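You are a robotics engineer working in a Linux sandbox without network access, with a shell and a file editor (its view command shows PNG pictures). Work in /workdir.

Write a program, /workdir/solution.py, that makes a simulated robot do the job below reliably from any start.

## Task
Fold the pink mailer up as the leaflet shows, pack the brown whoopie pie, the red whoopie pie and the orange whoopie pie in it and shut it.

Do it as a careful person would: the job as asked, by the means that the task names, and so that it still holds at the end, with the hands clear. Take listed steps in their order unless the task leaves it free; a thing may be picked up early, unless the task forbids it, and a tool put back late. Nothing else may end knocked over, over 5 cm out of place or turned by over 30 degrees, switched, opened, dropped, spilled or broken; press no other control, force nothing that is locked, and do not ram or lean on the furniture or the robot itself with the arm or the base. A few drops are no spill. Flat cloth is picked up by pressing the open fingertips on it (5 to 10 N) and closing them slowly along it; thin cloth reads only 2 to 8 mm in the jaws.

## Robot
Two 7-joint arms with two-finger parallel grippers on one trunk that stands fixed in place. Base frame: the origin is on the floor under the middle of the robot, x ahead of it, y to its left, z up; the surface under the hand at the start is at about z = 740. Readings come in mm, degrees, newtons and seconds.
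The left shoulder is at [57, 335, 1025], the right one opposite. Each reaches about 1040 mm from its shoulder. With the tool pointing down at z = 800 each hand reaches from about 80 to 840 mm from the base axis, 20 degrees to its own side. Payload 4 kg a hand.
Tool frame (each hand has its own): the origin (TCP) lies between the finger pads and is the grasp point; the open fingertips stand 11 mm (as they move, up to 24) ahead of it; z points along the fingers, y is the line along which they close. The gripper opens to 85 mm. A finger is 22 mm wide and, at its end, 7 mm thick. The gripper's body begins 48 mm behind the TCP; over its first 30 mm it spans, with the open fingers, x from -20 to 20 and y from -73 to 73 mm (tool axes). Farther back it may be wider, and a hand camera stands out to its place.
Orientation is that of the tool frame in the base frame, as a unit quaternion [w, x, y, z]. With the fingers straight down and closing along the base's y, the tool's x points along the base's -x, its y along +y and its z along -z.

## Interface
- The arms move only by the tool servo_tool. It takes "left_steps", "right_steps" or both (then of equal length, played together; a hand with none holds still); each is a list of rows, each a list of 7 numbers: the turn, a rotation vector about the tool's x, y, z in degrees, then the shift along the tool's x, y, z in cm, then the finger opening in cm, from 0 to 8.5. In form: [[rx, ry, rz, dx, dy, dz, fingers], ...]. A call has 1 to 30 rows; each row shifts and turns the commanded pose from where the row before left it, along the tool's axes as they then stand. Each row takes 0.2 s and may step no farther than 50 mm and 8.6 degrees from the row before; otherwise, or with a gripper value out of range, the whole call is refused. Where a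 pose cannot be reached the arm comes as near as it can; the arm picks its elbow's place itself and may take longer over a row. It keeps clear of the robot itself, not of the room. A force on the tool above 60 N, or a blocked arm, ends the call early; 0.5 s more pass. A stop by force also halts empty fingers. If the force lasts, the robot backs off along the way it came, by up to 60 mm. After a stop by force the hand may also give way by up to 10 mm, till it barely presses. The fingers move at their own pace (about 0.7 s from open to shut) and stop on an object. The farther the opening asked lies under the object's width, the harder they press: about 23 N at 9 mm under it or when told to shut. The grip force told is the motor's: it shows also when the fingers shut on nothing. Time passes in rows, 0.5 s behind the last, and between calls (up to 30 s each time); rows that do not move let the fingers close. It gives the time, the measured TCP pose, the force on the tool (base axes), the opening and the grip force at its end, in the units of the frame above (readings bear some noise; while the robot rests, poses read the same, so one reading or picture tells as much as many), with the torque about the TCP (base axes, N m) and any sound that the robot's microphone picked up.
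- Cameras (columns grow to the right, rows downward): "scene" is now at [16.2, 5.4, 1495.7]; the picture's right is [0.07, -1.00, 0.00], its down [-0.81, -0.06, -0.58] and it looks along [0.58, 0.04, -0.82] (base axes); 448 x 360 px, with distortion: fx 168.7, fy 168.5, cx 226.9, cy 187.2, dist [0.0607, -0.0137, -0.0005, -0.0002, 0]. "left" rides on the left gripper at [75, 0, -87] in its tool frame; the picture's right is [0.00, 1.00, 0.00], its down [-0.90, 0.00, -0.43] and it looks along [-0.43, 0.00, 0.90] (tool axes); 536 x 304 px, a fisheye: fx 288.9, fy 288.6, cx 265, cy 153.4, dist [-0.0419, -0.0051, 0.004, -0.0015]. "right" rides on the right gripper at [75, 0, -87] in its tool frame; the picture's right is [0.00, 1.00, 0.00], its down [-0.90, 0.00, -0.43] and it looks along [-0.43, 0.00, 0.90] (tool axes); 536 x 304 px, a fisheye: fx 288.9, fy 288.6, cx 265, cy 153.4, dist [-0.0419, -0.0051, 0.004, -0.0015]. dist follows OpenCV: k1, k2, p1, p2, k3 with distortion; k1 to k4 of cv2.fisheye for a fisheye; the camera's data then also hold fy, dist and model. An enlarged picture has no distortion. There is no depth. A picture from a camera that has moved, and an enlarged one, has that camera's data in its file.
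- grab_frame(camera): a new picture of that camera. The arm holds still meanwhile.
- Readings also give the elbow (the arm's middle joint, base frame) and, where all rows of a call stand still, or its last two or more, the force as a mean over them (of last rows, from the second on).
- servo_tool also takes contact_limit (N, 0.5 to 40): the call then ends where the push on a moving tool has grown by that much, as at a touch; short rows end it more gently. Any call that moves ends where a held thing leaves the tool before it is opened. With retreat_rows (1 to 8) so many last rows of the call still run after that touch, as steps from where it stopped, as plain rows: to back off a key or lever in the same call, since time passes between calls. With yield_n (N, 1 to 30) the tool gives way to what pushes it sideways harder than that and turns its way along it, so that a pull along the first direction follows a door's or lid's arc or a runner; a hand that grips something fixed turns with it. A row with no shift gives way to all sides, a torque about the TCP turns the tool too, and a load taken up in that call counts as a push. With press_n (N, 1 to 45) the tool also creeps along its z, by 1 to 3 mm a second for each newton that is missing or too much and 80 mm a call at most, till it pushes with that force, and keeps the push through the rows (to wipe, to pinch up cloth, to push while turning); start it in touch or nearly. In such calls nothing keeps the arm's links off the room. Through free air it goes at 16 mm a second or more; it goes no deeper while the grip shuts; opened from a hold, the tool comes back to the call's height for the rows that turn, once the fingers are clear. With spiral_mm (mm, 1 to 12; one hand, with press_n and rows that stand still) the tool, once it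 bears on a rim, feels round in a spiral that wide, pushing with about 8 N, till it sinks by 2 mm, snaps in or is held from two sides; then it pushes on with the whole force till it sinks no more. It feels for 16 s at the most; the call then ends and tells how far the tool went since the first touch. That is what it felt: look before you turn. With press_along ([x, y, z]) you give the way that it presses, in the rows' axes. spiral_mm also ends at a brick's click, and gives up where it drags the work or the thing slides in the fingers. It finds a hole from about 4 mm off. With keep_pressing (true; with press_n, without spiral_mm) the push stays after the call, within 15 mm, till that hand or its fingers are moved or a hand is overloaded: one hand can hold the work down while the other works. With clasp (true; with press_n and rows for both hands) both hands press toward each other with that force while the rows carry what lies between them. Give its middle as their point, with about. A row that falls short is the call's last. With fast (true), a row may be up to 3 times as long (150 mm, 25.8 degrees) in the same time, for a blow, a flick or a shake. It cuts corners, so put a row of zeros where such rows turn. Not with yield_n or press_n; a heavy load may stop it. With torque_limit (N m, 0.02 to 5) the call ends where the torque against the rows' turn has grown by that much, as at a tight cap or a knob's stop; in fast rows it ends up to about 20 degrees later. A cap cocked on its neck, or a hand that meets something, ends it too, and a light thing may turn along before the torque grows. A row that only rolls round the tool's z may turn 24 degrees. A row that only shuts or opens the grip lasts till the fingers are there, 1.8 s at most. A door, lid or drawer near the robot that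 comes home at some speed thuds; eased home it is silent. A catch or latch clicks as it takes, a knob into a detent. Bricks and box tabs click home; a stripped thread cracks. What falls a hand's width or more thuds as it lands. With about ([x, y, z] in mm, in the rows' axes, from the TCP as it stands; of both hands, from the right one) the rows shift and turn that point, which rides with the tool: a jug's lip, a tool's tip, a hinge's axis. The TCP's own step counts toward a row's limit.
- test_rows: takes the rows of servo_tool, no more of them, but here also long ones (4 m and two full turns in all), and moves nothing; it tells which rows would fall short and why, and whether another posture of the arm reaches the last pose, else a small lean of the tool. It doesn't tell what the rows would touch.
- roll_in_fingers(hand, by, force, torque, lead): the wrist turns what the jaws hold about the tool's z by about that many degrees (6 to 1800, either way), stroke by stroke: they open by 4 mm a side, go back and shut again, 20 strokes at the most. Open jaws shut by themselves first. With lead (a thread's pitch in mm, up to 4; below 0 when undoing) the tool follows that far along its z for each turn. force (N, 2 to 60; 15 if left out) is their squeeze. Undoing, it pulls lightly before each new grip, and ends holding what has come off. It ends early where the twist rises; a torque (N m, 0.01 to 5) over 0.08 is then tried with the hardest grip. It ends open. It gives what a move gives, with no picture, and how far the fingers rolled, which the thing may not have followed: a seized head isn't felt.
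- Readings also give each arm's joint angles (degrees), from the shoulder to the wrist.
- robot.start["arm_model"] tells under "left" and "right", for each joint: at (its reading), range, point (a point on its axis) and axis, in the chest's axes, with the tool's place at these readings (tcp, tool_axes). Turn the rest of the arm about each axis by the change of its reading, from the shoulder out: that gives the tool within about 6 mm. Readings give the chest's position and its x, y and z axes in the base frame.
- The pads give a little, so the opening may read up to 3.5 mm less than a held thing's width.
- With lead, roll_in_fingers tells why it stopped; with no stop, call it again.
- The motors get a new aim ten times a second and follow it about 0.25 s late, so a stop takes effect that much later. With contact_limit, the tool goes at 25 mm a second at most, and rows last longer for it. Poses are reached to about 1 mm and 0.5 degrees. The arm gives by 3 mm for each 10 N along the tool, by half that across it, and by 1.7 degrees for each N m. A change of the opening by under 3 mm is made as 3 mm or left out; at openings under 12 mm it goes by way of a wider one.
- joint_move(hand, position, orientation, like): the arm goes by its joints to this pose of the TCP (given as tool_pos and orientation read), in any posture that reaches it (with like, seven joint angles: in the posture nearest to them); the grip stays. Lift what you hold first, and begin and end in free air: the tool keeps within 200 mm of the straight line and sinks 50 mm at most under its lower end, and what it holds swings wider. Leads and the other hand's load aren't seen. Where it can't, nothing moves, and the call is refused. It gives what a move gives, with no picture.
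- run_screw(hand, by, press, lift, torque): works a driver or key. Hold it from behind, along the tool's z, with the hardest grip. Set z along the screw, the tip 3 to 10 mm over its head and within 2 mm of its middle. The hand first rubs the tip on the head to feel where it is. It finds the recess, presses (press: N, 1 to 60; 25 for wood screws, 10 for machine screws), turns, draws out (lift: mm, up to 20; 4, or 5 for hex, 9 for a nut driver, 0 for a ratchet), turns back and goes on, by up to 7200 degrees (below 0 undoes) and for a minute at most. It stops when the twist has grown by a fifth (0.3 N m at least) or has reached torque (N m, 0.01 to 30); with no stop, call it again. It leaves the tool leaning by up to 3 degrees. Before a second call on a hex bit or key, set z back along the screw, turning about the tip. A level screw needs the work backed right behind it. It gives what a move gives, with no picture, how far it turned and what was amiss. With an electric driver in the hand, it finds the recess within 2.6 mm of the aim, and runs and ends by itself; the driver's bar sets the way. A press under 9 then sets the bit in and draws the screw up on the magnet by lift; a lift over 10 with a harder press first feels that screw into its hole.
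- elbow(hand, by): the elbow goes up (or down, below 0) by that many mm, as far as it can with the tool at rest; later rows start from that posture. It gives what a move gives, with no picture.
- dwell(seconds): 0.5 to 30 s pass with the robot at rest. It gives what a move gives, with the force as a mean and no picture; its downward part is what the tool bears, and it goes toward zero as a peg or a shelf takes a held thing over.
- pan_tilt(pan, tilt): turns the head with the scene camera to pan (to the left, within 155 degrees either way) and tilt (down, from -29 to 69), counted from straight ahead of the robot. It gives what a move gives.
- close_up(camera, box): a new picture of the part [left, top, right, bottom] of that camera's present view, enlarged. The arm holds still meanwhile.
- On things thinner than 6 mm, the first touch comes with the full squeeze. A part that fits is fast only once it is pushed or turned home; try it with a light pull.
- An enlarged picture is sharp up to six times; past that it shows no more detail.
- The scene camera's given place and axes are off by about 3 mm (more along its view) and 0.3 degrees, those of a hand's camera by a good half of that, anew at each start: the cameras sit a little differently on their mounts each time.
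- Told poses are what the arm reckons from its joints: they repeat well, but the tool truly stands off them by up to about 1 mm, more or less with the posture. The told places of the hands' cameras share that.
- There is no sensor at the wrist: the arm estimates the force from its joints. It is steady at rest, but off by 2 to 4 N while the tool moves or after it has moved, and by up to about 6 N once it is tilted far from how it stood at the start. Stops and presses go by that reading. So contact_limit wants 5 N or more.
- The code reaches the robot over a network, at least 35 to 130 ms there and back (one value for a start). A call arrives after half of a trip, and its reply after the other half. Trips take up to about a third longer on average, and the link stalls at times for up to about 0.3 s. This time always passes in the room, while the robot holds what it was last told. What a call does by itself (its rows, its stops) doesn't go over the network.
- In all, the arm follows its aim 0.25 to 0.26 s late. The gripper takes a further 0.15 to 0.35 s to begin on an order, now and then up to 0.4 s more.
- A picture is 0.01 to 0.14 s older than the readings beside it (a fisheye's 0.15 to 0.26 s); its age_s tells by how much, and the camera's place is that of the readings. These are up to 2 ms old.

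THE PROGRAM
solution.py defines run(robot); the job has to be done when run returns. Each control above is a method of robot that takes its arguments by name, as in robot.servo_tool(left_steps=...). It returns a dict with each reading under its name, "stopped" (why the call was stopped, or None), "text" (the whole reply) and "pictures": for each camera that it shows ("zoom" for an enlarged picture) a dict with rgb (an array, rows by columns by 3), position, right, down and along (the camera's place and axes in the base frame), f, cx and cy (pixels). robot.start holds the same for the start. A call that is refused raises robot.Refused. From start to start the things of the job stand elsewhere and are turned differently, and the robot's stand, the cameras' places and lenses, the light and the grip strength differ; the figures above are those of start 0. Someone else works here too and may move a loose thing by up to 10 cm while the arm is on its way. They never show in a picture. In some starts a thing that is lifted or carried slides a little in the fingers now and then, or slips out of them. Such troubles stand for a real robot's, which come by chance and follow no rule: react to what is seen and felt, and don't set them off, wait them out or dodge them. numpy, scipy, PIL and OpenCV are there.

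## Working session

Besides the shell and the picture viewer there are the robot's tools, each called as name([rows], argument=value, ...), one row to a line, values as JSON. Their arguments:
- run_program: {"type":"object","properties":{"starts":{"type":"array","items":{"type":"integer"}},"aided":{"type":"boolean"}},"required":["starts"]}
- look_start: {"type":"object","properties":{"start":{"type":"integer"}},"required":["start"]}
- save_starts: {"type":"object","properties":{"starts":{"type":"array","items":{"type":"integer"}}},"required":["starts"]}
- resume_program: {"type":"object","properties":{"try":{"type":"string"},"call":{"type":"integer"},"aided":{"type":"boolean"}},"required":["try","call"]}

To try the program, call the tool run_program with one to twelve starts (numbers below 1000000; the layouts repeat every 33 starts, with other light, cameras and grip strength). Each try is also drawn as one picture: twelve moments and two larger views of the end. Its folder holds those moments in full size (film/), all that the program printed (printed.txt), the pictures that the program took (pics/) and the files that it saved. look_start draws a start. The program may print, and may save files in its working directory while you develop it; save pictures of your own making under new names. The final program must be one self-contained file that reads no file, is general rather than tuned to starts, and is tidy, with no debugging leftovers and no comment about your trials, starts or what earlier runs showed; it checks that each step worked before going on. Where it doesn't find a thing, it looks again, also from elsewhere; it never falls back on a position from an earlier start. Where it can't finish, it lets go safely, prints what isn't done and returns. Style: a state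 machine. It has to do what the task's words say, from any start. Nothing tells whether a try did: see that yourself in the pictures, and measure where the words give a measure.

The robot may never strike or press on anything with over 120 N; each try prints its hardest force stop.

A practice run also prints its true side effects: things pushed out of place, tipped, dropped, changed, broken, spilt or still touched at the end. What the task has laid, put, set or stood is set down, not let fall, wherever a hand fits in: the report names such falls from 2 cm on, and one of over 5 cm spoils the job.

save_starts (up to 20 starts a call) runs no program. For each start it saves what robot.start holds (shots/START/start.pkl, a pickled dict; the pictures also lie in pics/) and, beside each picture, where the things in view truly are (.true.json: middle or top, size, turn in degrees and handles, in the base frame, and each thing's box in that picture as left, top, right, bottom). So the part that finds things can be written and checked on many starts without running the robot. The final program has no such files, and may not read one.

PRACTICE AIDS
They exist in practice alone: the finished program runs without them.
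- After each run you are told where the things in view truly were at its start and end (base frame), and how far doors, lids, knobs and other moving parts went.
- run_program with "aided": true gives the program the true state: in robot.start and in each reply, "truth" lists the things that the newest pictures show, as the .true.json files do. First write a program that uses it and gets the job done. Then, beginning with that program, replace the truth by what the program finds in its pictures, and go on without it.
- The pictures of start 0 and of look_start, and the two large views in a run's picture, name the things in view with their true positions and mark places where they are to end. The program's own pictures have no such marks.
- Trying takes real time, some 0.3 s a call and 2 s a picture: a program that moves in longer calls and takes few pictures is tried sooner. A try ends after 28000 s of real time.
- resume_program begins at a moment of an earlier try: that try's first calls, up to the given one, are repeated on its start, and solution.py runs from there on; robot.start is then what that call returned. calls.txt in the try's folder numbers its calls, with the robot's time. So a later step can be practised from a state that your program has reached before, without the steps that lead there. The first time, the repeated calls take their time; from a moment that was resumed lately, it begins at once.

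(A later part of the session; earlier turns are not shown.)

run_program(starts=[110,111,112,113,114,115,116,117,118,119,134,138], aided=false)

```text
start 110: the program ran to its end; ended at 809 s after 481 calls; force stops 0; side effects: none; picture: runs/083_start110/film.png
truly, at the start (base frame, mm): pink mailer middle [519.0, -106.0, 742.0], turned -113.0 degrees; brown whoopie pie middle [571.0, 154.0, 769.0], turned 18.0 degrees; pink mailer inside top [522.0, -107.0, 743.0], turned -113.0 degrees; red whoopie pie middle [642.0, 198.0, 768.0], turned 32.0 degrees; orange whoopie pie middle [713.0, 243.0, 767.0], turned 46.0 degrees; pink mailer right outer wall middle [467.0, -228.0, 742.0], turned to -0.0 degrees (shut 90.0, open 0.0); pink mailer right back ear middle [544.0, -249.0, 742.0], turned to -0.0 degrees (shut 90.0, open 0.0); pink mailer right wall top middle [454.0, -258.0, 742.0], turned to -0.0 degrees (shut 90.0, open 0.0); pink mailer right inner wall middle [442.0, -287.0, 742.0], turned to -0.0 degrees (shut 90.0, open 0.0); pink mailer right front ear middle [398.0, -188.0, 741.0], turned to -0.0 degrees (shut 90.0, open 0.0); pink mailer back wall middle [593.0, -137.0, 742.0], turned to -0.1 degrees (shut 90.0, open 0.0); pink mailer right lid wing middle [622.0, -272.0, 742.0], turned to -0.0 degrees (shut 90.0, open 0.0); pink mailer front wall middle [445.0, -75.0, 741.0], turned to 0.0 degrees (shut 90.0, open 0.0); pink mailer lid middle [665.0, -168.0, 742.0], turned to -0.0 degrees (shut 90.0, open 0.0); serving board middle [642.0, 198.0, 747.0], turned 32.0 degrees; pink mailer left back ear middle [639.0, -24.0, 742.0], turned to -0.0 degrees (shut 90.0, open 0.0)
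truly, at the end (base frame, mm): pink mailer middle [503.0, -174.0, 742.0], turned -97.0 degrees; pink mailer inside top [506.0, -175.0, 743.0], turned -97.0 degrees; pink mailer right lid wing middle [489.0, -285.0, 809.0], turned to -25.4 degrees (shut 90.0, open 0.0); pink mailer right wall top middle [490.0, -274.0, 799.0], turned to 95.1 degrees (shut 90.0, open 0.0); pink mailer right outer wall middle [489.0, -277.0, 771.0], turned to 89.5 degrees (shut 90.0, open 0.0); pink mailer right inner wall middle [490.0, -270.0, 771.0], turned to 84.2 degrees (shut 90.0, open 0.0); pink mailer lid middle [503.0, -174.0, 800.0], turned to 89.3 degrees (shut 90.0, open 0.0); pink mailer tuck flap middle [454.0, -168.0, 774.0], turned to 90.2 degrees (shut 90.0, open 0.0); pink mailer front wall middle [451.0, -168.0, 770.0], turned to 89.7 degrees (shut 90.0, open 0.0); pink mailer back wall middle [553.0, -181.0, 771.0], turned to 90.7 degrees (shut 90.0, open 0.0); berry cream round middle [670.0, 428.0, 750.0], turned 90.0 degrees; vanilla cream round middle [671.0, 512.0, 750.0], turned 90.0 degrees; pink mailer left wall top middle [515.0, -75.0, 800.0], turned to 86.5 degrees (shut 90.0, open 0.0); pink mailer left lid wing middle [515.0, -84.0, 778.0], turned to 92.4 degrees (shut 90.0, open 0.0)
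truly, parts that move: pink mailer right outer wall turns from 90 (shut) to 0 (open) degrees: -0 at the start, -0 to 90.4 on the way, 89.5 at the end; pink mailer right back ear turns from 90 (shut) to 0 (open) degrees: -0 at the start, -72.3 to 147.9 on the way, 89.4 at the end; pink mailer right wall top turns from 90 (shut) to 0 (open) degrees: -0 at the start, -0 to 99.4 on the way, 95.1 at the end; pink mailer right inner wall turns from 90 (shut) to 0 (open) degrees: -0 at the start, -0 to 98.9 on the way, 84.2 at the end; pink mailer right front ear turns from 90 (shut) to 0 (open) degrees: -0 at the start, -68.7 to 149.7 on the way, 89.4 at the end; pink mailer back wall turns from 90 (shut) to 0 (open) degrees: -0.1 at the start, -0.2 to 159.2 on the way, 90.7 at the end; pink mailer right lid wing turns from 90 (shut) to 0 (open) degrees: -0 at the start, -25.4 to 15.1 on the way, -25.4 at the end; pink mailer front wall turns from 90 (shut) to 0 (open) degrees: 0 at the start, -2.4 to 158 on the way, 89.7 at the end
The mailer is folded up, packed and shut.

start 111: the program ran to its end; ended at 819 s after 461 calls; force stops 0; side effects: none; picture: runs/083_start111/film.png
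truly, at the start (base frame, mm): pink mailer middle [478.0, -150.0, 742.0], turned -124.0 degrees; brown whoopie pie middle [553.0, 142.0, 766.0], turned 12.0 degrees; pink mailer inside top [482.0, -153.0, 743.0], turned -124.0 degrees; red whoopie pie middle [628.0, 178.0, 766.0], turned 26.0 degrees; orange whoopie pie middle [704.0, 215.0, 766.0], turned 40.0 degrees; pink mailer back wall middle [545.0, -195.0, 742.0], turned to -0.0 degrees (shut 90.0, open 0.0); pink mailer left back ear middle [612.0, -93.0, 742.0], turned to 0.0 degrees (shut 90.0, open 0.0); pink mailer left outer wall middle [552.0, -40.0, 742.0], turned to 0.0 degrees (shut 90.0, open 0.0); pink mailer front wall middle [412.0, -106.0, 742.0], turned to -0.0 degrees (shut 90.0, open 0.0); pink mailer lid middle [611.0, -239.0, 742.0], turned to -0.0 degrees (shut 90.0, open 0.0); pink mailer left wall top middle [570.0, -14.0, 742.0], turned to -0.0 degrees (shut 90.0, open 0.0); pink mailer left front ear middle [481.0, -5.0, 742.0], turned to -0.0 degrees (shut 90.0, open 0.0); pink mailer left lid wing middle [674.0, -146.0, 742.0], turned to -0.0 degrees (shut 90.0, open 0.0); pink mailer right back ear middle [476.0, -296.0, 742.0], turned to -0.0 degrees (shut 90.0, open 0.0); pink mailer right outer wall middle [404.0, -260.0, 742.0], turned to -0.0 degrees (shut 90.0, open 0.0); pink mailer left inner wall middle [588.0, 13.0, 742.0], turned to -0.0 degrees (shut 90.0, open 0.0)
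truly, at the end (base frame, mm): pink mailer middle [508.0, -171.0, 741.0], turned -93.0 degrees; pink mailer inside top [512.0, -171.0, 743.0], turned -93.0 degrees; pink mailer right wall top middle [502.0, -271.0, 800.0], turned to 86.0 degrees (shut 90.0, open 0.0); pink mailer right outer wall middle [502.0, -275.0, 771.0], turned to 89.5 degrees (shut 90.0, open 0.0); pink mailer right lid wing middle [504.0, -262.0, 777.0], turned to 93.7 degrees (shut 90.0, open 0.0); pink mailer right inner wall middle [502.0, -267.0, 772.0], turned to 93.3 degrees (shut 90.0, open 0.0); pink mailer lid middle [509.0, -171.0, 798.0], turned to 90.8 degrees (shut 90.0, open 0.0); pink mailer front wall middle [456.0, -168.0, 770.0], turned to 89.7 degrees (shut 90.0, open 0.0); pink mailer tuck flap middle [459.0, -168.0, 771.0], turned to 88.8 degrees (shut 90.0, open 0.0); pink mailer back wall middle [559.0, -174.0, 771.0], turned to 90.7 degrees (shut 90.0, open 0.0); berry cream round middle [670.0, 428.0, 750.0], turned 90.0 degrees; vanilla cream round middle [671.0, 512.0, 750.0], turned 90.0 degrees; pink mailer left wall top middle [514.0, -71.0, 800.0], turned to 86.3 degrees (shut 90.0, open 0.0)
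truly, parts that move: pink mailer back wall turns from 90 (shut) to 0 (open) degrees: -0 at the start, -0.3 to 158.9 on the way, 90.7 at the end; pink mailer left back ear turns from 90 (shut) to 0 (open) degrees: 0 at the start, -71.5 to 146.3 on the way, 89.4 at the end; pink mailer left outer wall turns from 90 (shut) to 0 (open) degrees: 0 at the start, 0 to 90.4 on the way, 89.5 at the end; pink mailer front wall turns from 90 (shut) to 0 (open) degrees: -0 at the start, -2.5 to 157.3 on the way, 89.7 at the end; pink mailer lid turns from 90 (shut) to 0 (open) degrees: -0 at the start, -47.3 to 90.8 on the way, 90.8 at the end; pink mailer left wall top turns from 90 (shut) to 0 (open) degrees: -0 at the start, -0 to 98.3 on the way, 86.3 at the end; pink mailer left front ear turns from 90 (shut) to 0 (open) degrees: -0 at the start, -66.3 to 146.4 on the way, 89.4 at the end; pink mailer left lid wing turns from 90 (shut) to 0 (open) degrees: -0 at the start, -0 to 155.3 on the way, 92.1 at the end
The mailer is folded up, packed and shut.

start 112: the program ran to its end; ended at 798 s after 450 calls; force stops 0; side effects: none; picture: runs/083_start112/film.png
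truly, at the start (base frame, mm): pink mailer middle [645.0, -242.0, 741.0], turned -81.0 degrees; brown whoopie pie middle [899.0, 136.0, 766.0], turned 149.0 degrees; pink mailer inside top [649.0, -241.0, 743.0], turned -81.0 degrees; red whoopie pie middle [819.0, 160.0, 766.0], turned 163.0 degrees; orange whoopie pie middle [739.0, 185.0, 766.0], turned 177.0 degrees; pink mailer front wall middle [566.0, -255.0, 741.0], turned to 0.0 degrees (shut 90.0, open 0.0); pink mailer left front ear middle [547.0, -134.0, 741.0], turned to -0.0 degrees (shut 90.0, open 0.0); pink mailer right front ear middle [587.0, -375.0, 741.0], turned to -0.0 degrees (shut 90.0, open 0.0); pink mailer left outer wall middle [624.0, -111.0, 741.0], turned to -0.0 degrees (shut 90.0, open 0.0); pink mailer right outer wall middle [667.0, -372.0, 741.0], turned to -0.0 degrees (shut 90.0, open 0.0); pink mailer left wall top middle [618.0, -79.0, 741.0], turned to -0.0 degrees (shut 90.0, open 0.0); pink mailer right wall top middle [672.0, -404.0, 741.0], turned to -0.0 degrees (shut 90.0, open 0.0); pink mailer back wall middle [725.0, -228.0, 741.0], turned to -0.0 degrees (shut 90.0, open 0.0); pink mailer left inner wall middle [613.0, -48.0, 741.0], turned to -0.0 degrees (shut 90.0, open 0.0); pink mailer right inner wall middle [678.0, -435.0, 741.0], turned to -0.0 degrees (shut 90.0, open 0.0); pink mailer left back ear middle [703.0, -108.0, 741.0], turned to 0.0 degrees (shut 90.0, open 0.0)
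truly, at the end (base frame, mm): pink mailer middle [538.0, -177.0, 741.0], turned -96.0 degrees; pink mailer inside top [542.0, -178.0, 743.0], turned -96.0 degrees; pink mailer right wall top middle [528.0, -277.0, 799.0], turned to 92.7 degrees (shut 90.0, open 0.0); pink mailer right outer wall middle [528.0, -280.0, 771.0], turned to 89.5 degrees (shut 90.0, open 0.0); pink mailer right lid wing middle [530.0, -268.0, 776.0], turned to 92.8 degrees (shut 90.0, open 0.0); pink mailer right inner wall middle [528.0, -273.0, 771.0], turned to 86.6 degrees (shut 90.0, open 0.0); pink mailer front wall middle [486.0, -172.0, 770.0], turned to 89.5 degrees (shut 90.0, open 0.0); pink mailer tuck flap middle [489.0, -173.0, 770.0], turned to 88.0 degrees (shut 90.0, open 0.0); pink mailer lid middle [538.0, -177.0, 797.0], turned to 91.5 degrees (shut 90.0, open 0.0); pink mailer back wall middle [589.0, -182.0, 771.0], turned to 90.9 degrees (shut 90.0, open 0.0)
truly, parts that move: pink mailer front wall turns from 90 (shut) to 0 (open) degrees: 0 at the start, -2.5 to 157 on the way, 89.5 at the end; pink mailer left front ear turns from 90 (shut) to 0 (open) degrees: -0 at the start, -65.5 to 146.2 on the way, 89.4 at the end; pink mailer right front ear turns from 90 (shut) to 0 (open) degrees: -0 at the start, -65.5 to 149.3 on the way, 89.4 at the end; pink mailer left outer wall turns from 90 (shut) to 0 (open) degrees: -0 at the start, -0 to 90.4 on the way, 89.5 at the end; pink mailer right outer wall turns from 90 (shut) to 0 (open) degrees: -0 at the start, -0 to 90.4 on the way, 89.5 at the end; pink mailer left wall top turns from 90 (shut) to 0 (open) degrees: -0 at the start, -0 to 98.6 on the way, 87.5 at the end; pink mailer right wall top turns from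 90 (shut) to 0 (open) degrees: -0 at the start, -0 to 99.4 on the way, 92.7 at the end; pink mailer back wall turns from 90 (shut) to 0 (open) degrees: -0 at the start, -0.2 to 158.7 on the way, 90.9 at the end
The mailer is folded up, packed and shut.

start 113: the program ran to its end; ended at 836 s after 466 calls; force stops 0; side effects: none; picture: runs/083_start113/film.png
truly, at the start (base frame, mm): pink mailer middle [502.0, -129.0, 741.0], turned -60.0 degrees; brown whoopie pie middle [595.0, 154.0, 766.0], turned -23.0 degrees; pink mailer inside top [505.0, -127.0, 743.0], turned -60.0 degrees; red whoopie pie middle [678.0, 140.0, 766.0], turned -9.0 degrees; orange whoopie pie middle [761.0, 127.0, 766.0], turned 5.0 degrees; pink mailer right front ear middle [494.0, -275.0, 741.0], turned to -0.0 degrees (shut 90.0, open 0.0); pink mailer right outer wall middle [568.0, -244.0, 741.0], turned to -0.0 degrees (shut 90.0, open 0.0); pink mailer front wall middle [432.0, -170.0, 741.0], turned to 0.0 degrees (shut 90.0, open 0.0); pink mailer right wall top middle [584.0, -272.0, 741.0], turned to -0.0 degrees (shut 90.0, open 0.0); pink mailer right back ear middle [631.0, -196.0, 741.0], turned to 0.0 degrees (shut 90.0, open 0.0); pink mailer right inner wall middle [600.0, -300.0, 741.0], turned to -0.0 degrees (shut 90.0, open 0.0); pink mailer back wall middle [572.0, -89.0, 741.0], turned to -0.0 degrees (shut 90.0, open 0.0); serving board middle [678.0, 140.0, 745.0], turned -9.0 degrees; pink mailer left lid wing middle [584.0, 48.0, 741.0], turned to 0.0 degrees (shut 90.0, open 0.0); pink mailer left front ear middle [372.0, -63.0, 741.0], turned to -0.0 degrees (shut 90.0, open 0.0); pink mailer left inner wall middle [404.0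, 41.0, 741.0], turned to -0.0 degrees (shut 90.0, open 0.0)
truly, at the end (base frame, mm): pink mailer middle [498.0, -175.0, 741.0], turned -91.0 degrees; pink mailer inside top [502.0, -175.0, 743.0], turned -91.0 degrees; pink mailer right wall top middle [497.0, -275.0, 799.0], turned to 93.4 degrees (shut 90.0, open 0.0); pink mailer right front ear middle [468.0, -274.0, 769.0], turned to 89.4 degrees (shut 90.0, open 0.0); pink mailer right outer wall middle [497.0, -278.0, 771.0], turned to 89.5 degrees (shut 90.0, open 0.0); pink mailer right lid wing middle [498.0, -266.0, 776.0], turned to 93.0 degrees (shut 90.0, open 0.0); pink mailer right inner wall middle [497.0, -271.0, 771.0], turned to 85.9 degrees (shut 90.0, open 0.0); pink mailer lid middle [499.0, -175.0, 797.0], turned to 91.5 degrees (shut 90.0, open 0.0); pink mailer front wall middle [447.0, -174.0, 770.0], turned to 89.6 degrees (shut 90.0, open 0.0); pink mailer tuck flap middle [450.0, -174.0, 770.0], turned to 88.0 degrees (shut 90.0, open 0.0); pink mailer back wall middle [549.0, -175.0, 771.0], turned to 90.9 degrees (shut 90.0, open 0.0); berry cream round middle [670.0, 428.0, 750.0], turned 90.0 degrees; vanilla cream round middle [671.0, 512.0, 750.0], turned 90.0 degrees; pink mailer left wall top middle [500.0, -74.0, 800.0], turned to 84.7 degrees (shut 90.0, open 0.0); pink mailer left lid wing middle [501.0, -84.0, 776.0], turned to 93.1 degrees (shut 90.0, open 0.0); pink mailer left front ear middle [471.0, -74.0, 769.0], turned to 89.4 degrees (shut 90.0, open 0.0)
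truly, parts that move: pink mailer right front ear turns from 90 (shut) to 0 (open) degrees: -0 at the start, -68 to 151.1 on the way, 89.4 at the end; pink mailer right outer wall turns from 90 (shut) to 0 (open) degrees: -0 at the start, -0 to 90.4 on the way, 89.5 at the end; pink mailer front wall turns from 90 (shut) to 0 (open) degrees: 0 at the start, -2.5 to 157.8 on the way, 89.6 at the end; pink mailer right wall top turns from 90 (shut) to 0 (open) degrees: -0 at the start, -0 to 99.1 on the way, 93.4 at the end; pink mailer right back ear turns from 90 (shut) to 0 (open) degrees: 0 at the start, -72.3 to 147.6 on the way, 89.4 at the end; pink mailer right inner wall turns from 90 (shut) to 0 (open) degrees: -0 at the start, -0 to 109.3 on the way, 85.9 at the end; pink mailer back wall turns from 90 (shut) to 0 (open) degrees: -0 at the start, -0.4 to 159.1 on the way, 90.9 at the end; pink mailer left lid wing turns from 90 (shut) to 0 (open) degrees: 0 at the start, 0 to 156.6 on the way, 93.1 at the end
The mailer is folded up, packed and shut.

start 114: the program ran to its end; ended at 798 s after 473 calls; force stops 0; side effects: none; picture: runs/083_start114/film.png
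truly, at the start (base frame, mm): pink mailer middle [647.0, -191.0, 742.0], turned 163.0 degrees; brown whoopie pie middle [713.0, 123.0, 766.0], turned 123.0 degrees; pink mailer inside top [646.0, -195.0, 743.0], turned 163.0 degrees; red whoopie pie middle [652.0, 180.0, 766.0], turned 137.0 degrees; orange whoopie pie middle [590.0, 238.0, 766.0], turned 151.0 degrees; pink mailer right outer wall middle [520.0, -154.0, 742.0], turned to -0.1 degrees (shut 90.0, open 0.0); pink mailer right back ear middle [507.0, -232.0, 742.0], turned to -0.0 degrees (shut 90.0, open 0.0); pink mailer right wall top middle [489.0, -144.0, 742.0], turned to -0.0 degrees (shut 90.0, open 0.0); pink mailer right inner wall middle [459.0, -135.0, 742.0], turned to 0.0 degrees (shut 90.0, open 0.0); pink mailer right front ear middle [553.0, -81.0, 742.0], turned to -0.0 degrees (shut 90.0, open 0.0); pink mailer right lid wing middle [493.0, -312.0, 742.0], turned to -0.0 degrees (shut 90.0, open 0.0); pink mailer back wall middle [624.0, -269.0, 742.0], turned to -0.1 degrees (shut 90.0, open 0.0); pink mailer front wall middle [670.0, -114.0, 742.0], turned to -0.0 degrees (shut 90.0, open 0.0); pink mailer lid middle [602.0, -344.0, 742.0], turned to -0.0 degrees (shut 90.0, open 0.0); pink mailer tuck flap middle [580.0, -416.0, 741.0], turned to 0.0 degrees (shut 90.0, open 0.0); serving board middle [652.0, 180.0, 745.0], turned 137.0 degrees
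truly, at the end (base frame, mm): pink mailer middle [503.0, -175.0, 741.0], turned -90.0 degrees; pink mailer inside top [507.0, -175.0, 743.0], turned -90.0 degrees; pink mailer right wall top middle [502.0, -275.0, 799.0], turned to 94.0 degrees (shut 90.0, open 0.0); pink mailer right outer wall middle [502.0, -278.0, 771.0], turned to 89.5 degrees (shut 90.0, open 0.0); pink mailer right lid wing middle [503.0, -265.0, 776.0], turned to 93.9 degrees (shut 90.0, open 0.0); pink mailer right inner wall middle [502.0, -271.0, 771.0], turned to 85.3 degrees (shut 90.0, open 0.0); pink mailer front wall middle [451.0, -174.0, 770.0], turned to 89.5 degrees (shut 90.0, open 0.0); pink mailer lid middle [503.0, -175.0, 798.0], turned to 91.2 degrees (shut 90.0, open 0.0); pink mailer tuck flap middle [454.0, -174.0, 770.0], turned to 88.3 degrees (shut 90.0, open 0.0); pink mailer back wall middle [554.0, -175.0, 771.0], turned to 90.9 degrees (shut 90.0, open 0.0); berry cream round middle [671.0, 428.0, 750.0], turned 90.0 degrees; vanilla cream round middle [672.0, 512.0, 750.0], turned 90.0 degrees; pink mailer left wall top middle [503.0, -74.0, 800.0], turned to 83.0 degrees (shut 90.0, open 0.0); pink mailer left front ear middle [474.0, -74.0, 769.0], turned to 89.4 degrees (shut 90.0, open 0.0)
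truly, parts that move: pink mailer right outer wall turns from 90 (shut) to 0 (open) degrees: -0.1 at the start, -0.1 to 90.4 on the way, 89.5 at the end; pink mailer right back ear turns from 90 (shut) to 0 (open) degrees: -0 at the start, -73 to 147.5 on the way, 89.5 at the end; pink mailer right wall top turns from 90 (shut) to 0 (open) degrees: -0 at the start, -0 to 99.4 on the way, 94 at the end; pink mailer right inner wall turns from 90 (shut) to 0 (open) degrees: 0 at the start, 0 to 110.2 on the way, 85.3 at the end; pink mailer right front ear turns from 90 (shut) to 0 (open) degrees: -0 at the start, -68.8 to 150.1 on the way, 89.4 at the end; pink mailer right lid wing turns from 90 (shut) to 0 (open) degrees: -0 at the start, -0 to 158.3 on the way, 93.9 at the end; pink mailer back wall turns from 90 (shut) to 0 (open) degrees: -0.1 at the start, -0.1 to 159.4 on the way, 90.9 at the end; pink mailer front wall turns from 90 (shut) to 0 (open) degrees: -0 at the start, -2.4 to 158 on the way, 89.5 at the end
The mailer is folded up, packed and shut.

start 115: the program ran to its end; ended at 815 s after 473 calls; force stops 0; side effects: none; picture: runs/083_start115/film.png
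truly, at the start (base frame, mm): pink mailer middle [519.0, -119.0, 742.0], turned 57.0 degrees; brown whoopie pie middle [525.0, 230.0, 766.0], turned 3.0 degrees; pink mailer inside top [515.0, -117.0, 743.0], turned 57.0 degrees; red whoopie pie middle [605.0, 255.0, 766.0], turned 17.0 degrees; orange whoopie pie middle [686.0, 280.0, 766.0], turned 31.0 degrees; pink mailer front wall middle [586.0, -162.0, 742.0], turned to -0.0 degrees (shut 90.0, open 0.0); pink mailer back wall middle [450.0, -75.0, 742.0], turned to -0.1 degrees (shut 90.0, open 0.0); pink mailer right outer wall middle [590.0, -7.0, 742.0], turned to -0.1 degrees (shut 90.0, open 0.0); serving board middle [605.0, 255.0, 745.0], turned 17.0 degrees; pink mailer right front ear middle [651.0, -58.0, 742.0], turned to -0.0 degrees (shut 90.0, open 0.0); pink mailer right back ear middle [518.0, 27.0, 742.0], turned to -0.0 degrees (shut 90.0, open 0.0); pink mailer left outer wall middle [447.0, -230.0, 742.0], turned to 0.0 degrees (shut 90.0, open 0.0); pink mailer right wall top middle [607.0, 20.0, 742.0], turned to -0.0 degrees (shut 90.0, open 0.0); pink mailer left front ear middle [519.0, -264.0, 742.0], turned to 0.0 degrees (shut 90.0, open 0.0); pink mailer left back ear middle [386.0, -179.0, 742.0], turned to 0.0 degrees (shut 90.0, open 0.0); pink mailer lid middle [384.0, -33.0, 742.0], turned to -0.0 degrees (shut 90.0, open 0.0)
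truly, at the end (base frame, mm): pink mailer middle [506.0, -173.0, 741.0], turned -91.0 degrees; pink mailer inside top [510.0, -173.0, 743.0], turned -91.0 degrees; pink mailer right wall top middle [505.0, -273.0, 799.0], turned to 94.3 degrees (shut 90.0, open 0.0); pink mailer right outer wall middle [505.0, -276.0, 771.0], turned to 89.5 degrees (shut 90.0, open 0.0); pink mailer right lid wing middle [506.0, -263.0, 777.0], turned to 94.4 degrees (shut 90.0, open 0.0); pink mailer right inner wall middle [505.0, -269.0, 771.0], turned to 85.0 degrees (shut 90.0, open 0.0); pink mailer front wall middle [454.0, -172.0, 770.0], turned to 89.5 degrees (shut 90.0, open 0.0); pink mailer lid middle [506.0, -173.0, 798.0], turned to 90.8 degrees (shut 90.0, open 0.0); pink mailer tuck flap middle [457.0, -172.0, 771.0], turned to 88.7 degrees (shut 90.0, open 0.0); pink mailer back wall middle [557.0, -173.0, 771.0], turned to 90.9 degrees (shut 90.0, open 0.0); serving board middle [605.0, 255.0, 745.0], turned 17.0 degrees; berry cream round middle [671.0, 428.0, 750.0], turned 90.0 degrees; vanilla cream round middle [672.0, 512.0, 750.0], turned 90.0 degrees; pink mailer left wall top middle [507.0, -72.0, 800.0], turned to 85.3 degrees (shut 90.0, open 0.0); pink mailer left front ear middle [478.0, -72.0, 769.0], turned to 89.4 degrees (shut 90.0, open 0.0)
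truly, parts that move: pink mailer front wall turns from 90 (shut) to 0 (open) degrees: -0 at the start, -2.4 to 157.9 on the way, 89.5 at the end; pink mailer back wall turns from 90 (shut) to 0 (open) degrees: -0.1 at the start, -0.2 to 158.9 on the way, 90.9 at the end; pink mailer right outer wall turns from 90 (shut) to 0 (open) degrees: -0.1 at the start, -0.1 to 90.4 on the way, 89.5 at the end; pink mailer right front ear turns from 90 (shut) to 0 (open) degrees: -0 at the start, -68.3 to 150.6 on the way, 89.4 at the end; pink mailer right back ear turns from 90 (shut) to 0 (open) degrees: -0 at the start, -71.4 to 147.1 on the way, 89.5 at the end; pink mailer left outer wall turns from 90 (shut) to 0 (open) degrees: 0 at the start, 0 to 90.4 on the way, 89.5 at the end; pink mailer right wall top turns from 90 (shut) to 0 (open) degrees: -0 at the start, -0 to 99.4 on the way, 94.3 at the end; pink mailer left front ear turns from 90 (shut) to 0 (open) degrees: 0 at the start, -68.3 to 147.6 on the way, 89.4 at the end
The mailer is folded up, packed and shut.

start 116: the program ran to its end; ended at 826 s after 455 calls; force stops 0; side effects: none; picture: runs/083_start116/film.png
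truly, at the start (base frame, mm): pink mailer middle [457.0, -144.0, 741.0], turned -88.0 degrees; brown whoopie pie middle [658.0, 90.0, 766.0], turned 121.0 degrees; pink mailer inside top [461.0, -144.0, 743.0], turned -88.0 degrees; red whoopie pie middle [599.0, 150.0, 766.0], turned 135.0 degrees; orange whoopie pie middle [540.0, 209.0, 766.0], turned 149.0 degrees; pink mailer right outer wall middle [461.0, -277.0, 741.0], turned to -0.0 degrees (shut 90.0, open 0.0); pink mailer right back ear middle [539.0, -265.0, 741.0], turned to 0.0 degrees (shut 90.0, open 0.0); pink mailer right wall top middle [461.0, -309.0, 741.0], turned to -0.0 degrees (shut 90.0, open 0.0); pink mailer back wall middle [538.0, -142.0, 741.0], turned to -0.0 degrees (shut 90.0, open 0.0); pink mailer right inner wall middle [462.0, -341.0, 741.0], turned to -0.0 degrees (shut 90.0, open 0.0); pink mailer right front ear middle [381.0, -269.0, 741.0], turned to -0.0 degrees (shut 90.0, open 0.0); pink mailer right lid wing middle [620.0, -253.0, 741.0], turned to 0.0 degrees (shut 90.0, open 0.0); pink mailer front wall middle [377.0, -147.0, 741.0], turned to 0.0 degrees (shut 90.0, open 0.0); pink mailer lid middle [616.0, -140.0, 741.0], turned to -0.0 degrees (shut 90.0, open 0.0); serving board middle [599.0, 150.0, 745.0], turned 135.0 degrees; pink mailer left back ear middle [533.0, -20.0, 741.0], turned to 0.0 degrees (shut 90.0, open 0.0)
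truly, at the end (base frame, mm): pink mailer middle [504.0, -191.0, 741.0], turned -98.0 degrees; pink mailer inside top [508.0, -191.0, 743.0], turned -98.0 degrees; pink mailer right wall top middle [491.0, -290.0, 799.0], turned to 91.6 degrees (shut 90.0, open 0.0); pink mailer right front ear middle [462.0, -286.0, 769.0], turned to 89.4 degrees (shut 90.0, open 0.0); pink mailer right outer wall middle [491.0, -293.0, 771.0], turned to 89.5 degrees (shut 90.0, open 0.0); pink mailer right lid wing middle [493.0, -281.0, 776.0], turned to 92.5 degrees (shut 90.0, open 0.0); pink mailer right inner wall middle [491.0, -286.0, 771.0], turned to 87.7 degrees (shut 90.0, open 0.0); pink mailer lid middle [505.0, -191.0, 797.0], turned to 91.5 degrees (shut 90.0, open 0.0); pink mailer front wall middle [453.0, -184.0, 770.0], turned to 89.4 degrees (shut 90.0, open 0.0); pink mailer tuck flap middle [456.0, -184.0, 769.0], turned to 88.0 degrees (shut 90.0, open 0.0); pink mailer back wall middle [555.0, -197.0, 771.0], turned to 91.0 degrees (shut 90.0, open 0.0); vanilla cream round middle [671.0, 412.0, 750.0], turned 90.0 degrees; pink mailer left wall top middle [517.0, -91.0, 800.0], turned to 88.1 degrees (shut 90.0, open 0.0); berry cream round middle [670.0, 328.0, 750.0], turned 90.0 degrees; pink mailer left lid wing middle [517.0, -101.0, 776.0], turned to 93.8 degrees (shut 90.0, open 0.0); pink mailer left front ear middle [488.0, -88.0, 769.0], turned to 89.4 degrees (shut 90.0, open 0.0)
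truly, parts that move: pink mailer right outer wall turns from 90 (shut) to 0 (open) degrees: -0 at the start, -0 to 90.4 on the way, 89.5 at the end; pink mailer right back ear turns from 90 (shut) to 0 (open) degrees: 0 at the start, -73.3 to 145.9 on the way, 89.4 at the end; pink mailer right wall top turns from 90 (shut) to 0 (open) degrees: -0 at the start, -0 to 99.3 on the way, 91.6 at the end; pink mailer back wall turns from 90 (shut) to 0 (open) degrees: -0 at the start, -0.4 to 159.5 on the way, 91 at the end; pink mailer right inner wall turns from 90 (shut) to 0 (open) degrees: -0 at the start, -0 to 99.9 on the way, 87.7 at the end; pink mailer right front ear turns from 90 (shut) to 0 (open) degrees: -0 at the start, -65.4 to 148.8 on the way, 89.4 at the end; pink mailer right lid wing turns from 90 (shut) to 0 (open) degrees: 0 at the start, 0 to 156.1 on the way, 92.5 at the end; pink mailer front wall turns from 90 (shut) to 0 (open) degrees: 0 at the start, -2.4 to 157 on the way, 89.4 at the end
The mailer is folded up, packed and shut.

start 117: the program ran to its end; ended at 767 s after 441 calls; force stops 0; side effects: none; picture: runs/083_start117/film.png
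truly, at the start (base frame, mm): pink mailer middle [574.0, -105.0, 742.0], turned -84.0 degrees; brown whoopie pie middle [844.0, 196.0, 766.0], turned 170.0 degrees; pink mailer inside top [578.0, -104.0, 743.0], turned -84.0 degrees; red whoopie pie middle [760.0, 190.0, 766.0], turned -176.0 degrees; orange whoopie pie middle [677.0, 184.0, 766.0], turned -162.0 degrees; pink mailer right front ear middle [509.0, -235.0, 742.0], turned to -0.0 degrees (shut 90.0, open 0.0); pink mailer right outer wall middle [589.0, -237.0, 742.0], turned to 0.0 degrees (shut 90.0, open 0.0); pink mailer front wall middle [494.0, -114.0, 742.0], turned to -0.0 degrees (shut 90.0, open 0.0); pink mailer right wall top middle [593.0, -269.0, 742.0], turned to -0.0 degrees (shut 90.0, open 0.0); pink mailer left inner wall middle [552.0, 90.0, 742.0], turned to -0.0 degrees (shut 90.0, open 0.0); pink mailer right inner wall middle [596.0, -300.0, 742.0], turned to -0.0 degrees (shut 90.0, open 0.0); pink mailer left wall top middle [556.0, 59.0, 742.0], turned to -0.0 degrees (shut 90.0, open 0.0); pink mailer right back ear middle [666.0, -218.0, 742.0], turned to -0.0 degrees (shut 90.0, open 0.0); pink mailer back wall middle [654.0, -96.0, 742.0], turned to -0.0 degrees (shut 90.0, open 0.0); pink mailer left outer wall middle [559.0, 27.0, 742.0], turned to 0.0 degrees (shut 90.0, open 0.0); pink mailer left front ear middle [482.0, 8.0, 742.0], turned to -0.0 degrees (shut 90.0, open 0.0)
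truly, at the end (base frame, mm): pink mailer middle [527.0, -172.0, 741.0], turned -93.0 degrees; pink mailer inside top [531.0, -173.0, 743.0], turned -93.0 degrees; pink mailer right wall top middle [521.0, -272.0, 800.0], turned to 88.2 degrees (shut 90.0, open 0.0); pink mailer right outer wall middle [520.0, -276.0, 771.0], turned to 89.5 degrees (shut 90.0, open 0.0); pink mailer right lid wing middle [522.0, -263.0, 776.0], turned to 93.4 degrees (shut 90.0, open 0.0); pink mailer right inner wall middle [521.0, -268.0, 772.0], turned to 91.1 degrees (shut 90.0, open 0.0); pink mailer front wall middle [475.0, -169.0, 770.0], turned to 89.4 degrees (shut 90.0, open 0.0); pink mailer tuck flap middle [478.0, -169.0, 769.0], turned to 88.0 degrees (shut 90.0, open 0.0); pink mailer lid middle [527.0, -172.0, 797.0], turned to 91.5 degrees (shut 90.0, open 0.0); pink mailer back wall middle [578.0, -175.0, 771.0], turned to 91.0 degrees (shut 90.0, open 0.0)
truly, parts that move: pink mailer right front ear turns from 90 (shut) to 0 (open) degrees: -0 at the start, -67.6 to 149.1 on the way, 89.4 at the end; pink mailer right outer wall turns from 90 (shut) to 0 (open) degrees: 0 at the start, 0 to 90.4 on the way, 89.5 at the end; pink mailer front wall turns from 90 (shut) to 0 (open) degrees: -0 at the start, -2.5 to 157.7 on the way, 89.4 at the end; pink mailer right wall top turns from 90 (shut) to 0 (open) degrees: -0 at the start, -0 to 99 on the way, 88.2 at the end; pink mailer left inner wall turns from 90 (shut) to 0 (open) degrees: -0 at the start, -0 to 101.4 on the way, 93.5 at the end; pink mailer right inner wall turns from 90 (shut) to 0 (open) degrees: -0 at the start, -0 to 108.9 on the way, 91.1 at the end; pink mailer left wall top turns from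 90 (shut) to 0 (open) degrees: -0 at the start, -0 to 96.2 on the way, 85.8 at the end; pink mailer right back ear turns from 90 (shut) to 0 (open) degrees: -0 at the start, -71.9 to 146.8 on the way, 89.4 at the end
The mailer is folded up, packed and shut.

start 118: the program ran to its end; ended at 819 s after 470 calls; force stops 0; side effects: none; picture: runs/083_start118/film.png
truly, at the start (base frame, mm): pink mailer middle [475.0, -177.0, 741.0], turned -83.0 degrees; brown whoopie pie middle [543.0, 138.0, 766.0], turned -38.0 degrees; pink mailer inside top [479.0, -176.0, 743.0], turned -83.0 degrees; red whoopie pie middle [620.0, 104.0, 766.0], turned -24.0 degrees; orange whoopie pie middle [696.0, 70.0, 766.0], turned -10.0 degrees; serving board middle [620.0, 104.0, 745.0], turned -24.0 degrees; pink mailer left inner wall middle [451.0, 18.0, 741.0], turned to 0.0 degrees (shut 90.0, open 0.0); pink mailer left wall top middle [455.0, -13.0, 741.0], turned to -0.0 degrees (shut 90.0, open 0.0); pink mailer left back ear middle [539.0, -46.0, 741.0], turned to 0.0 degrees (shut 90.0, open 0.0); pink mailer left outer wall middle [459.0, -45.0, 741.0], turned to -0.0 degrees (shut 90.0, open 0.0); pink mailer right outer wall middle [492.0, -308.0, 741.0], turned to -0.0 degrees (shut 90.0, open 0.0); pink mailer left lid wing middle [620.0, -45.0, 741.0], turned to 0.0 degrees (shut 90.0, open 0.0); pink mailer right back ear middle [569.0, -289.0, 741.0], turned to 0.0 degrees (shut 90.0, open 0.0); pink mailer right wall top middle [496.0, -341.0, 741.0], turned to -0.0 degrees (shut 90.0, open 0.0); pink mailer right front ear middle [412.0, -308.0, 741.0], turned to -0.0 degrees (shut 90.0, open 0.0); pink mailer back wall middle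 [556.0, -167.0, 741.0], turned to -0.0 degrees (shut 90.0, open 0.0)
truly, at the end (base frame, mm): pink mailer middle [505.0, -218.0, 741.0], turned -94.0 degrees; pink mailer inside top [509.0, -218.0, 743.0], turned -94.0 degrees; pink mailer right wall top middle [498.0, -318.0, 800.0], turned to 89.7 degrees (shut 90.0, open 0.0); pink mailer right outer wall middle [498.0, -321.0, 771.0], turned to 89.5 degrees (shut 90.0, open 0.0); pink mailer right lid wing middle [500.0, -308.0, 776.0], turned to 93.9 degrees (shut 90.0, open 0.0); pink mailer right inner wall middle [498.0, -314.0, 771.0], turned to 89.6 degrees (shut 90.0, open 0.0); pink mailer lid middle [505.0, -218.0, 797.0], turned to 91.5 degrees (shut 90.0, open 0.0); pink mailer front wall middle [453.0, -214.0, 770.0], turned to 89.5 degrees (shut 90.0, open 0.0); pink mailer tuck flap middle [456.0, -214.0, 770.0], turned to 88.0 degrees (shut 90.0, open 0.0); pink mailer back wall middle [556.0, -221.0, 771.0], turned to 91.0 degrees (shut 90.0, open 0.0); pink mailer left wall top middle [512.0, -118.0, 800.0], turned to 86.9 degrees (shut 90.0, open 0.0); pink mailer left lid wing middle [512.0, -127.0, 776.0], turned to 92.7 degrees (shut 90.0, open 0.0); pink mailer left front ear middle [483.0, -116.0, 769.0], turned to 89.4 degrees (shut 90.0, open 0.0); pink mailer left inner wall middle [512.0, -121.0, 772.0], turned to 92.4 degrees (shut 90.0, open 0.0); pink mailer left outer wall middle [512.0, -114.0, 771.0], turned to 89.5 degrees (shut 90.0, open 0.0)
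truly, parts that move: pink mailer left inner wall turns from 90 (shut) to 0 (open) degrees: 0 at the start, 0 to 101.7 on the way, 92.4 at the end; pink mailer left wall top turns from 90 (shut) to 0 (open) degrees: -0 at the start, -0 to 98 on the way, 86.9 at the end; pink mailer left back ear turns from 90 (shut) to 0 (open) degrees: 0 at the start, -73.5 to 146.8 on the way, 89.4 at the end; pink mailer left outer wall turns from 90 (shut) to 0 (open) degrees: -0 at the start, -0 to 90.4 on the way, 89.5 at the end; pink mailer right outer wall turns from 90 (shut) to 0 (open) degrees: -0 at the start, -0 to 90.4 on the way, 89.5 at the end; pink mailer left lid wing turns from 90 (shut) to 0 (open) degrees: 0 at the start, 0 to 156.7 on the way, 92.7 at the end; pink mailer right back ear turns from 90 (shut) to 0 (open) degrees: 0 at the start, -73.5 to 145.6 on the way, 89.4 at the end; pink mailer right wall top turns from 90 (shut) to 0 (open) degrees: -0 at the start, -0 to 99.4 on the way, 89.7 at the end
Could not press the lid shut: the crease of the lid panel rests at 83 degrees
The mailer is folded up, packed and shut.

start 119: the program ran to its end; ended at 822 s after 473 calls; force stops 0; side effects: none; picture: runs/083_start119/film.png
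truly, at the start (base frame, mm): pink mailer middle [580.0, -266.0, 741.0], turned -87.0 degrees; brown whoopie pie middle [760.0, -10.0, 766.0], turned 114.0 degrees; pink mailer inside top [584.0, -266.0, 743.0], turned -87.0 degrees; red whoopie pie middle [708.0, 56.0, 766.0], turned 128.0 degrees; orange whoopie pie middle [655.0, 122.0, 766.0], turned 142.0 degrees; pink mailer right front ear middle [508.0, -393.0, 741.0], turned to -0.0 degrees (shut 90.0, open 0.0); pink mailer right outer wall middle [587.0, -399.0, 741.0], turned to -0.0 degrees (shut 90.0, open 0.0); pink mailer front wall middle [500.0, -271.0, 741.0], turned to 0.0 degrees (shut 90.0, open 0.0); pink mailer right wall top middle [589.0, -431.0, 741.0], turned to -0.0 degrees (shut 90.0, open 0.0); pink mailer right inner wall middle [590.0, -463.0, 741.0], turned to -0.0 degrees (shut 90.0, open 0.0); pink mailer right back ear middle [665.0, -385.0, 741.0], turned to 0.0 degrees (shut 90.0, open 0.0); pink mailer back wall middle [661.0, -262.0, 741.0], turned to -0.0 degrees (shut 90.0, open 0.0); pink mailer left front ear middle [495.0, -148.0, 741.0], turned to -0.0 degrees (shut 90.0, open 0.0); serving board middle [708.0, 56.0, 745.0], turned 128.0 degrees; pink mailer right lid wing middle [746.0, -371.0, 741.0], turned to 0.0 degrees (shut 90.0, open 0.0); berry cream round middle [671.0, 328.0, 750.0], turned 90.0 degrees
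truly, at the end (base frame, mm): pink mailer middle [508.0, -197.0, 741.0], turned -93.0 degrees; pink mailer inside top [512.0, -198.0, 743.0], turned -93.0 degrees; pink mailer right wall top middle [502.0, -297.0, 800.0], turned to 90.3 degrees (shut 90.0, open 0.0); pink mailer right lid wing middle [503.0, -288.0, 778.0], turned to 92.0 degrees (shut 90.0, open 0.0); pink mailer right outer wall middle [501.0, -301.0, 771.0], turned to 89.5 degrees (shut 90.0, open 0.0); pink mailer right inner wall middle [502.0, -294.0, 771.0], turned to 89.0 degrees (shut 90.0, open 0.0); pink mailer lid middle [508.0, -197.0, 799.0], turned to 89.8 degrees (shut 90.0, open 0.0); pink mailer tuck flap middle [459.0, -194.0, 773.0], turned to 89.8 degrees (shut 90.0, open 0.0); pink mailer front wall middle [456.0, -194.0, 770.0], turned to 89.6 degrees (shut 90.0, open 0.0); pink mailer back wall middle [559.0, -200.0, 771.0], turned to 90.8 degrees (shut 90.0, open 0.0); vanilla cream round middle [672.0, 412.0, 750.0], turned 90.0 degrees; pink mailer left wall top middle [514.0, -97.0, 800.0], turned to 86.9 degrees (shut 90.0, open 0.0); pink mailer left lid wing middle [514.0, -107.0, 778.0], turned to 93.5 degrees (shut 90.0, open 0.0); berry cream round middle [671.0, 328.0, 750.0], turned 90.0 degrees; pink mailer left front ear middle [485.0, -96.0, 769.0], turned to 89.4 degrees (shut 90.0, open 0.0); pink mailer left inner wall middle [513.0, -101.0, 772.0], turned to 92.4 degrees (shut 90.0, open 0.0)
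truly, parts that move: pink mailer right front ear turns from 90 (shut) to 0 (open) degrees: -0 at the start, -67.5 to 147.1 on the way, 89.4 at the end; pink mailer right outer wall turns from 90 (shut) to 0 (open) degrees: -0 at the start, -0 to 90.4 on the way, 89.5 at the end; pink mailer front wall turns from 90 (shut) to 0 (open) degrees: 0 at the start, -2.5 to 157.7 on the way, 89.6 at the end; pink mailer right wall top turns from 90 (shut) to 0 (open) degrees: -0 at the start, -0 to 99.4 on the way, 90.3 at the end; pink mailer right inner wall turns from 90 (shut) to 0 (open) degrees: -0 at the start, -0 to 109.7 on the way, 89 at the end; pink mailer right back ear turns from 90 (shut) to 0 (open) degrees: 0 at the start, -72.1 to 145 on the way, 89.4 at the end; pink mailer back wall turns from 90 (shut) to 0 (open) degrees: -0 at the start, -0.3 to 159.1 on the way, 90.8 at the end; pink mailer left front ear turns from 90 (shut) to 0 (open) degrees: -0 at the start, -67.5 to 147.8 on the way, 89.4 at the end
The mailer is folded up, packed and shut.

start 134: the program ran to its end; ended at 835 s after 479 calls; force stops 0; side effects: none; picture: runs/083_start134/film.png
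truly, at the start (base frame, mm): pink mailer middle [618.0, -220.0, 742.0], turned -162.0 degrees; brown whoopie pie middle [562.0, 164.0, 766.0], turned -124.0 degrees; pink mailer inside top [619.0, -224.0, 743.0], turned -162.0 degrees; red whoopie pie middle [533.0, 85.0, 766.0], turned -110.0 degrees; orange whoopie pie middle [505.0, 6.0, 766.0], turned -96.0 degrees; serving board middle [533.0, 85.0, 745.0], turned -110.0 degrees; pink mailer right wall top middle [461.0, -270.0, 742.0], turned to -0.0 degrees (shut 90.0, open 0.0); pink mailer right outer wall middle [491.0, -260.0, 742.0], turned to 0.0 degrees (shut 90.0, open 0.0); pink mailer right inner wall middle [431.0, -280.0, 742.0], turned to -0.0 degrees (shut 90.0, open 0.0); pink mailer right back ear middle [525.0, -333.0, 742.0], turned to -0.0 degrees (shut 90.0, open 0.0); pink mailer right front ear middle [477.0, -182.0, 742.0], turned to -0.0 degrees (shut 90.0, open 0.0); pink mailer right lid wing middle [558.0, -407.0, 742.0], turned to -0.0 degrees (shut 90.0, open 0.0); pink mailer back wall middle [642.0, -297.0, 742.0], turned to -0.0 degrees (shut 90.0, open 0.0); pink mailer front wall middle [593.0, -144.0, 742.0], turned to -0.0 degrees (shut 90.0, open 0.0); pink mailer lid middle [666.0, -372.0, 742.0], turned to -0.0 degrees (shut 90.0, open 0.0); pink mailer tuck flap middle [689.0, -444.0, 741.0], turned to 0.0 degrees (shut 90.0, open 0.0)
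truly, at the end (base frame, mm): pink mailer middle [500.0, -270.0, 741.0], turned -93.0 degrees; pink mailer inside top [504.0, -271.0, 743.0], turned -93.0 degrees; pink mailer right wall top middle [495.0, -371.0, 800.0], turned to 90.2 degrees (shut 90.0, open 0.0); pink mailer right lid wing middle [497.0, -361.0, 776.0], turned to 93.8 degrees (shut 90.0, open 0.0); pink mailer right outer wall middle [495.0, -374.0, 771.0], turned to 89.5 degrees (shut 90.0, open 0.0); pink mailer right inner wall middle [495.0, -367.0, 771.0], turned to 89.1 degrees (shut 90.0, open 0.0); pink mailer lid middle [500.0, -270.0, 797.0], turned to 91.5 degrees (shut 90.0, open 0.0); pink mailer front wall middle [448.0, -268.0, 770.0], turned to 89.5 degrees (shut 90.0, open 0.0); pink mailer tuck flap middle [451.0, -268.0, 770.0], turned to 88.0 degrees (shut 90.0, open 0.0); pink mailer back wall middle [551.0, -273.0, 771.0], turned to 91.0 degrees (shut 90.0, open 0.0); pink mailer left wall top middle [504.0, -170.0, 800.0], turned to 84.6 degrees (shut 90.0, open 0.0); pink mailer left lid wing middle [505.0, -180.0, 776.0], turned to 93.1 degrees (shut 90.0, open 0.0); pink mailer left front ear middle [475.0, -169.0, 769.0], turned to 89.4 degrees (shut 90.0, open 0.0); pink mailer left inner wall middle [504.0, -174.0, 772.0], turned to 94.6 degrees (shut 90.0, open 0.0); pink mailer left outer wall middle [505.0, -167.0, 771.0], turned to 89.5 degrees (shut 90.0, open 0.0); vanilla cream round middle [671.0, 412.0, 750.0], turned 90.0 degrees
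truly, parts that move: pink mailer right wall top turns from 90 (shut) to 0 (open) degrees: -0 at the start, -0 to 99.4 on the way, 90.2 at the end; pink mailer right outer wall turns from 90 (shut) to 0 (open) degrees: 0 at the start, 0 to 90.4 on the way, 89.5 at the end; pink mailer right inner wall turns from 90 (shut) to 0 (open) degrees: -0 at the start, -0 to 109.3 on the way, 89.1 at the end; pink mailer right back ear turns from 90 (shut) to 0 (open) degrees: -0 at the start, -72 to 145 on the way, 89.4 at the end; pink mailer right front ear turns from 90 (shut) to 0 (open) degrees: -0 at the start, -68.7 to 149.4 on the way, 89.4 at the end; pink mailer right lid wing turns from 90 (shut) to 0 (open) degrees: -0 at the start, -0 to 157.9 on the way, 93.8 at the end; pink mailer back wall turns from 90 (shut) to 0 (open) degrees: -0 at the start, -0.2 to 159 on the way, 91 at the end; pink mailer front wall turns from 90 (shut) to 0 (open) degrees: -0 at the start, -2.4 to 158 on the way, 89.5 at the end
The mailer is folded up, packed and shut.

start 138: the program ran to its end; ended at 812 s after 478 calls; force stops 0; side effects: none; picture: runs/083_start138/film.png
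truly, at the start (base frame, mm): pink mailer middle [507.0, -260.0, 742.0], turned 113.0 degrees; brown whoopie pie middle [700.0, 186.0, 766.0], turned -130.0 degrees; pink mailer inside top [504.0, -261.0, 743.0], turned 113.0 degrees; red whoopie pie middle [663.0, 111.0, 766.0], turned -116.0 degrees; orange whoopie pie middle [626.0, 35.0, 766.0], turned -102.0 degrees; pink mailer back wall middle [433.0, -292.0, 742.0], turned to -0.1 degrees (shut 90.0, open 0.0); pink mailer front wall middle [581.0, -228.0, 742.0], turned to -0.0 degrees (shut 90.0, open 0.0); pink mailer right back ear middle [386.0, -179.0, 742.0], turned to -0.0 degrees (shut 90.0, open 0.0); pink mailer lid middle [361.0, -323.0, 742.0], turned to -0.1 degrees (shut 90.0, open 0.0); pink mailer right outer wall middle [455.0, -138.0, 742.0], turned to 0.0 degrees (shut 90.0, open 0.0); pink mailer left back ear middle [484.0, -404.0, 742.0], turned to 0.0 degrees (shut 90.0, open 0.0); pink mailer left outer wall middle [560.0, -381.0, 742.0], turned to -0.1 degrees (shut 90.0, open 0.0); serving board middle [663.0, 111.0, 745.0], turned -116.0 degrees; pink mailer right wall top middle [442.0, -109.0, 742.0], turned to -0.0 degrees (shut 90.0, open 0.0); pink mailer right front ear middle [531.0, -116.0, 742.0], turned to 0.0 degrees (shut 90.0, open 0.0); pink mailer right lid wing middle [316.0, -220.0, 742.0], turned to -0.0 degrees (shut 90.0, open 0.0)
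truly, at the end (base frame, mm): pink mailer middle [515.0, -254.0, 741.0], turned -96.0 degrees; pink mailer inside top [519.0, -254.0, 743.0], turned -96.0 degrees; pink mailer right wall top middle [504.0, -353.0, 799.0], turned to 90.6 degrees (shut 90.0, open 0.0); pink mailer right front ear middle [475.0, -350.0, 769.0], turned to 89.4 degrees (shut 90.0, open 0.0); pink mailer right lid wing middle [506.0, -344.0, 776.0], turned to 92.9 degrees (shut 90.0, open 0.0); pink mailer right outer wall middle [503.0, -356.0, 771.0], turned to 89.5 degrees (shut 90.0, open 0.0); pink mailer right inner wall middle [504.0, -349.0, 771.0], turned to 88.7 degrees (shut 90.0, open 0.0); pink mailer lid middle [515.0, -254.0, 797.0], turned to 91.5 degrees (shut 90.0, open 0.0); pink mailer front wall middle [463.0, -248.0, 770.0], turned to 89.4 degrees (shut 90.0, open 0.0); pink mailer tuck flap middle [466.0, -248.0, 769.0], turned to 88.0 degrees (shut 90.0, open 0.0); pink mailer back wall middle [565.0, -259.0, 771.0], turned to 91.0 degrees (shut 90.0, open 0.0); pink mailer left wall top middle [526.0, -154.0, 800.0], turned to 86.4 degrees (shut 90.0, open 0.0); pink mailer left lid wing middle [526.0, -163.0, 776.0], turned to 93.0 degrees (shut 90.0, open 0.0); pink mailer left front ear middle [496.0, -151.0, 769.0], turned to 89.4 degrees (shut 90.0, open 0.0); pink mailer left inner wall middle [525.0, -158.0, 772.0], turned to 92.9 degrees (shut 90.0, open 0.0); pink mailer left outer wall middle [526.0, -151.0, 771.0], turned to 89.5 degrees (shut 90.0, open 0.0)
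truly, parts that move: pink mailer back wall turns from 90 (shut) to 0 (open) degrees: -0.1 at the start, -0.5 to 158.9 on the way, 91 at the end; pink mailer front wall turns from 90 (shut) to 0 (open) degrees: -0 at the start, -2.2 to 158.3 on the way, 89.4 at the end; pink mailer right back ear turns from 90 (shut) to 0 (open) degrees: -0 at the start, -71.6 to 146.8 on the way, 89.4 at the end; pink mailer lid turns from 90 (shut) to 0 (open) degrees: -0.1 at the start, -48.8 to 91.5 on the way, 91.5 at the end; pink mailer right outer wall turns from 90 (shut) to 0 (open) degrees: 0 at the start, 0 to 90.4 on the way, 89.5 at the end; pink mailer left back ear turns from 90 (shut) to 0 (open) degrees: 0 at the start, -71.6 to 147.6 on the way, 89.4 at the end; pink mailer left outer wall turns from 90 (shut) to 0 (open) degrees: -0.1 at the start, -0.1 to 90.4 on the way, 89.5 at the end; pink mailer right wall top turns from 90 (shut) to 0 (open) degrees: -0 at the start, -0 to 99.1 on the way, 90.6 at the end
The mailer is folded up, packed and shut.
```

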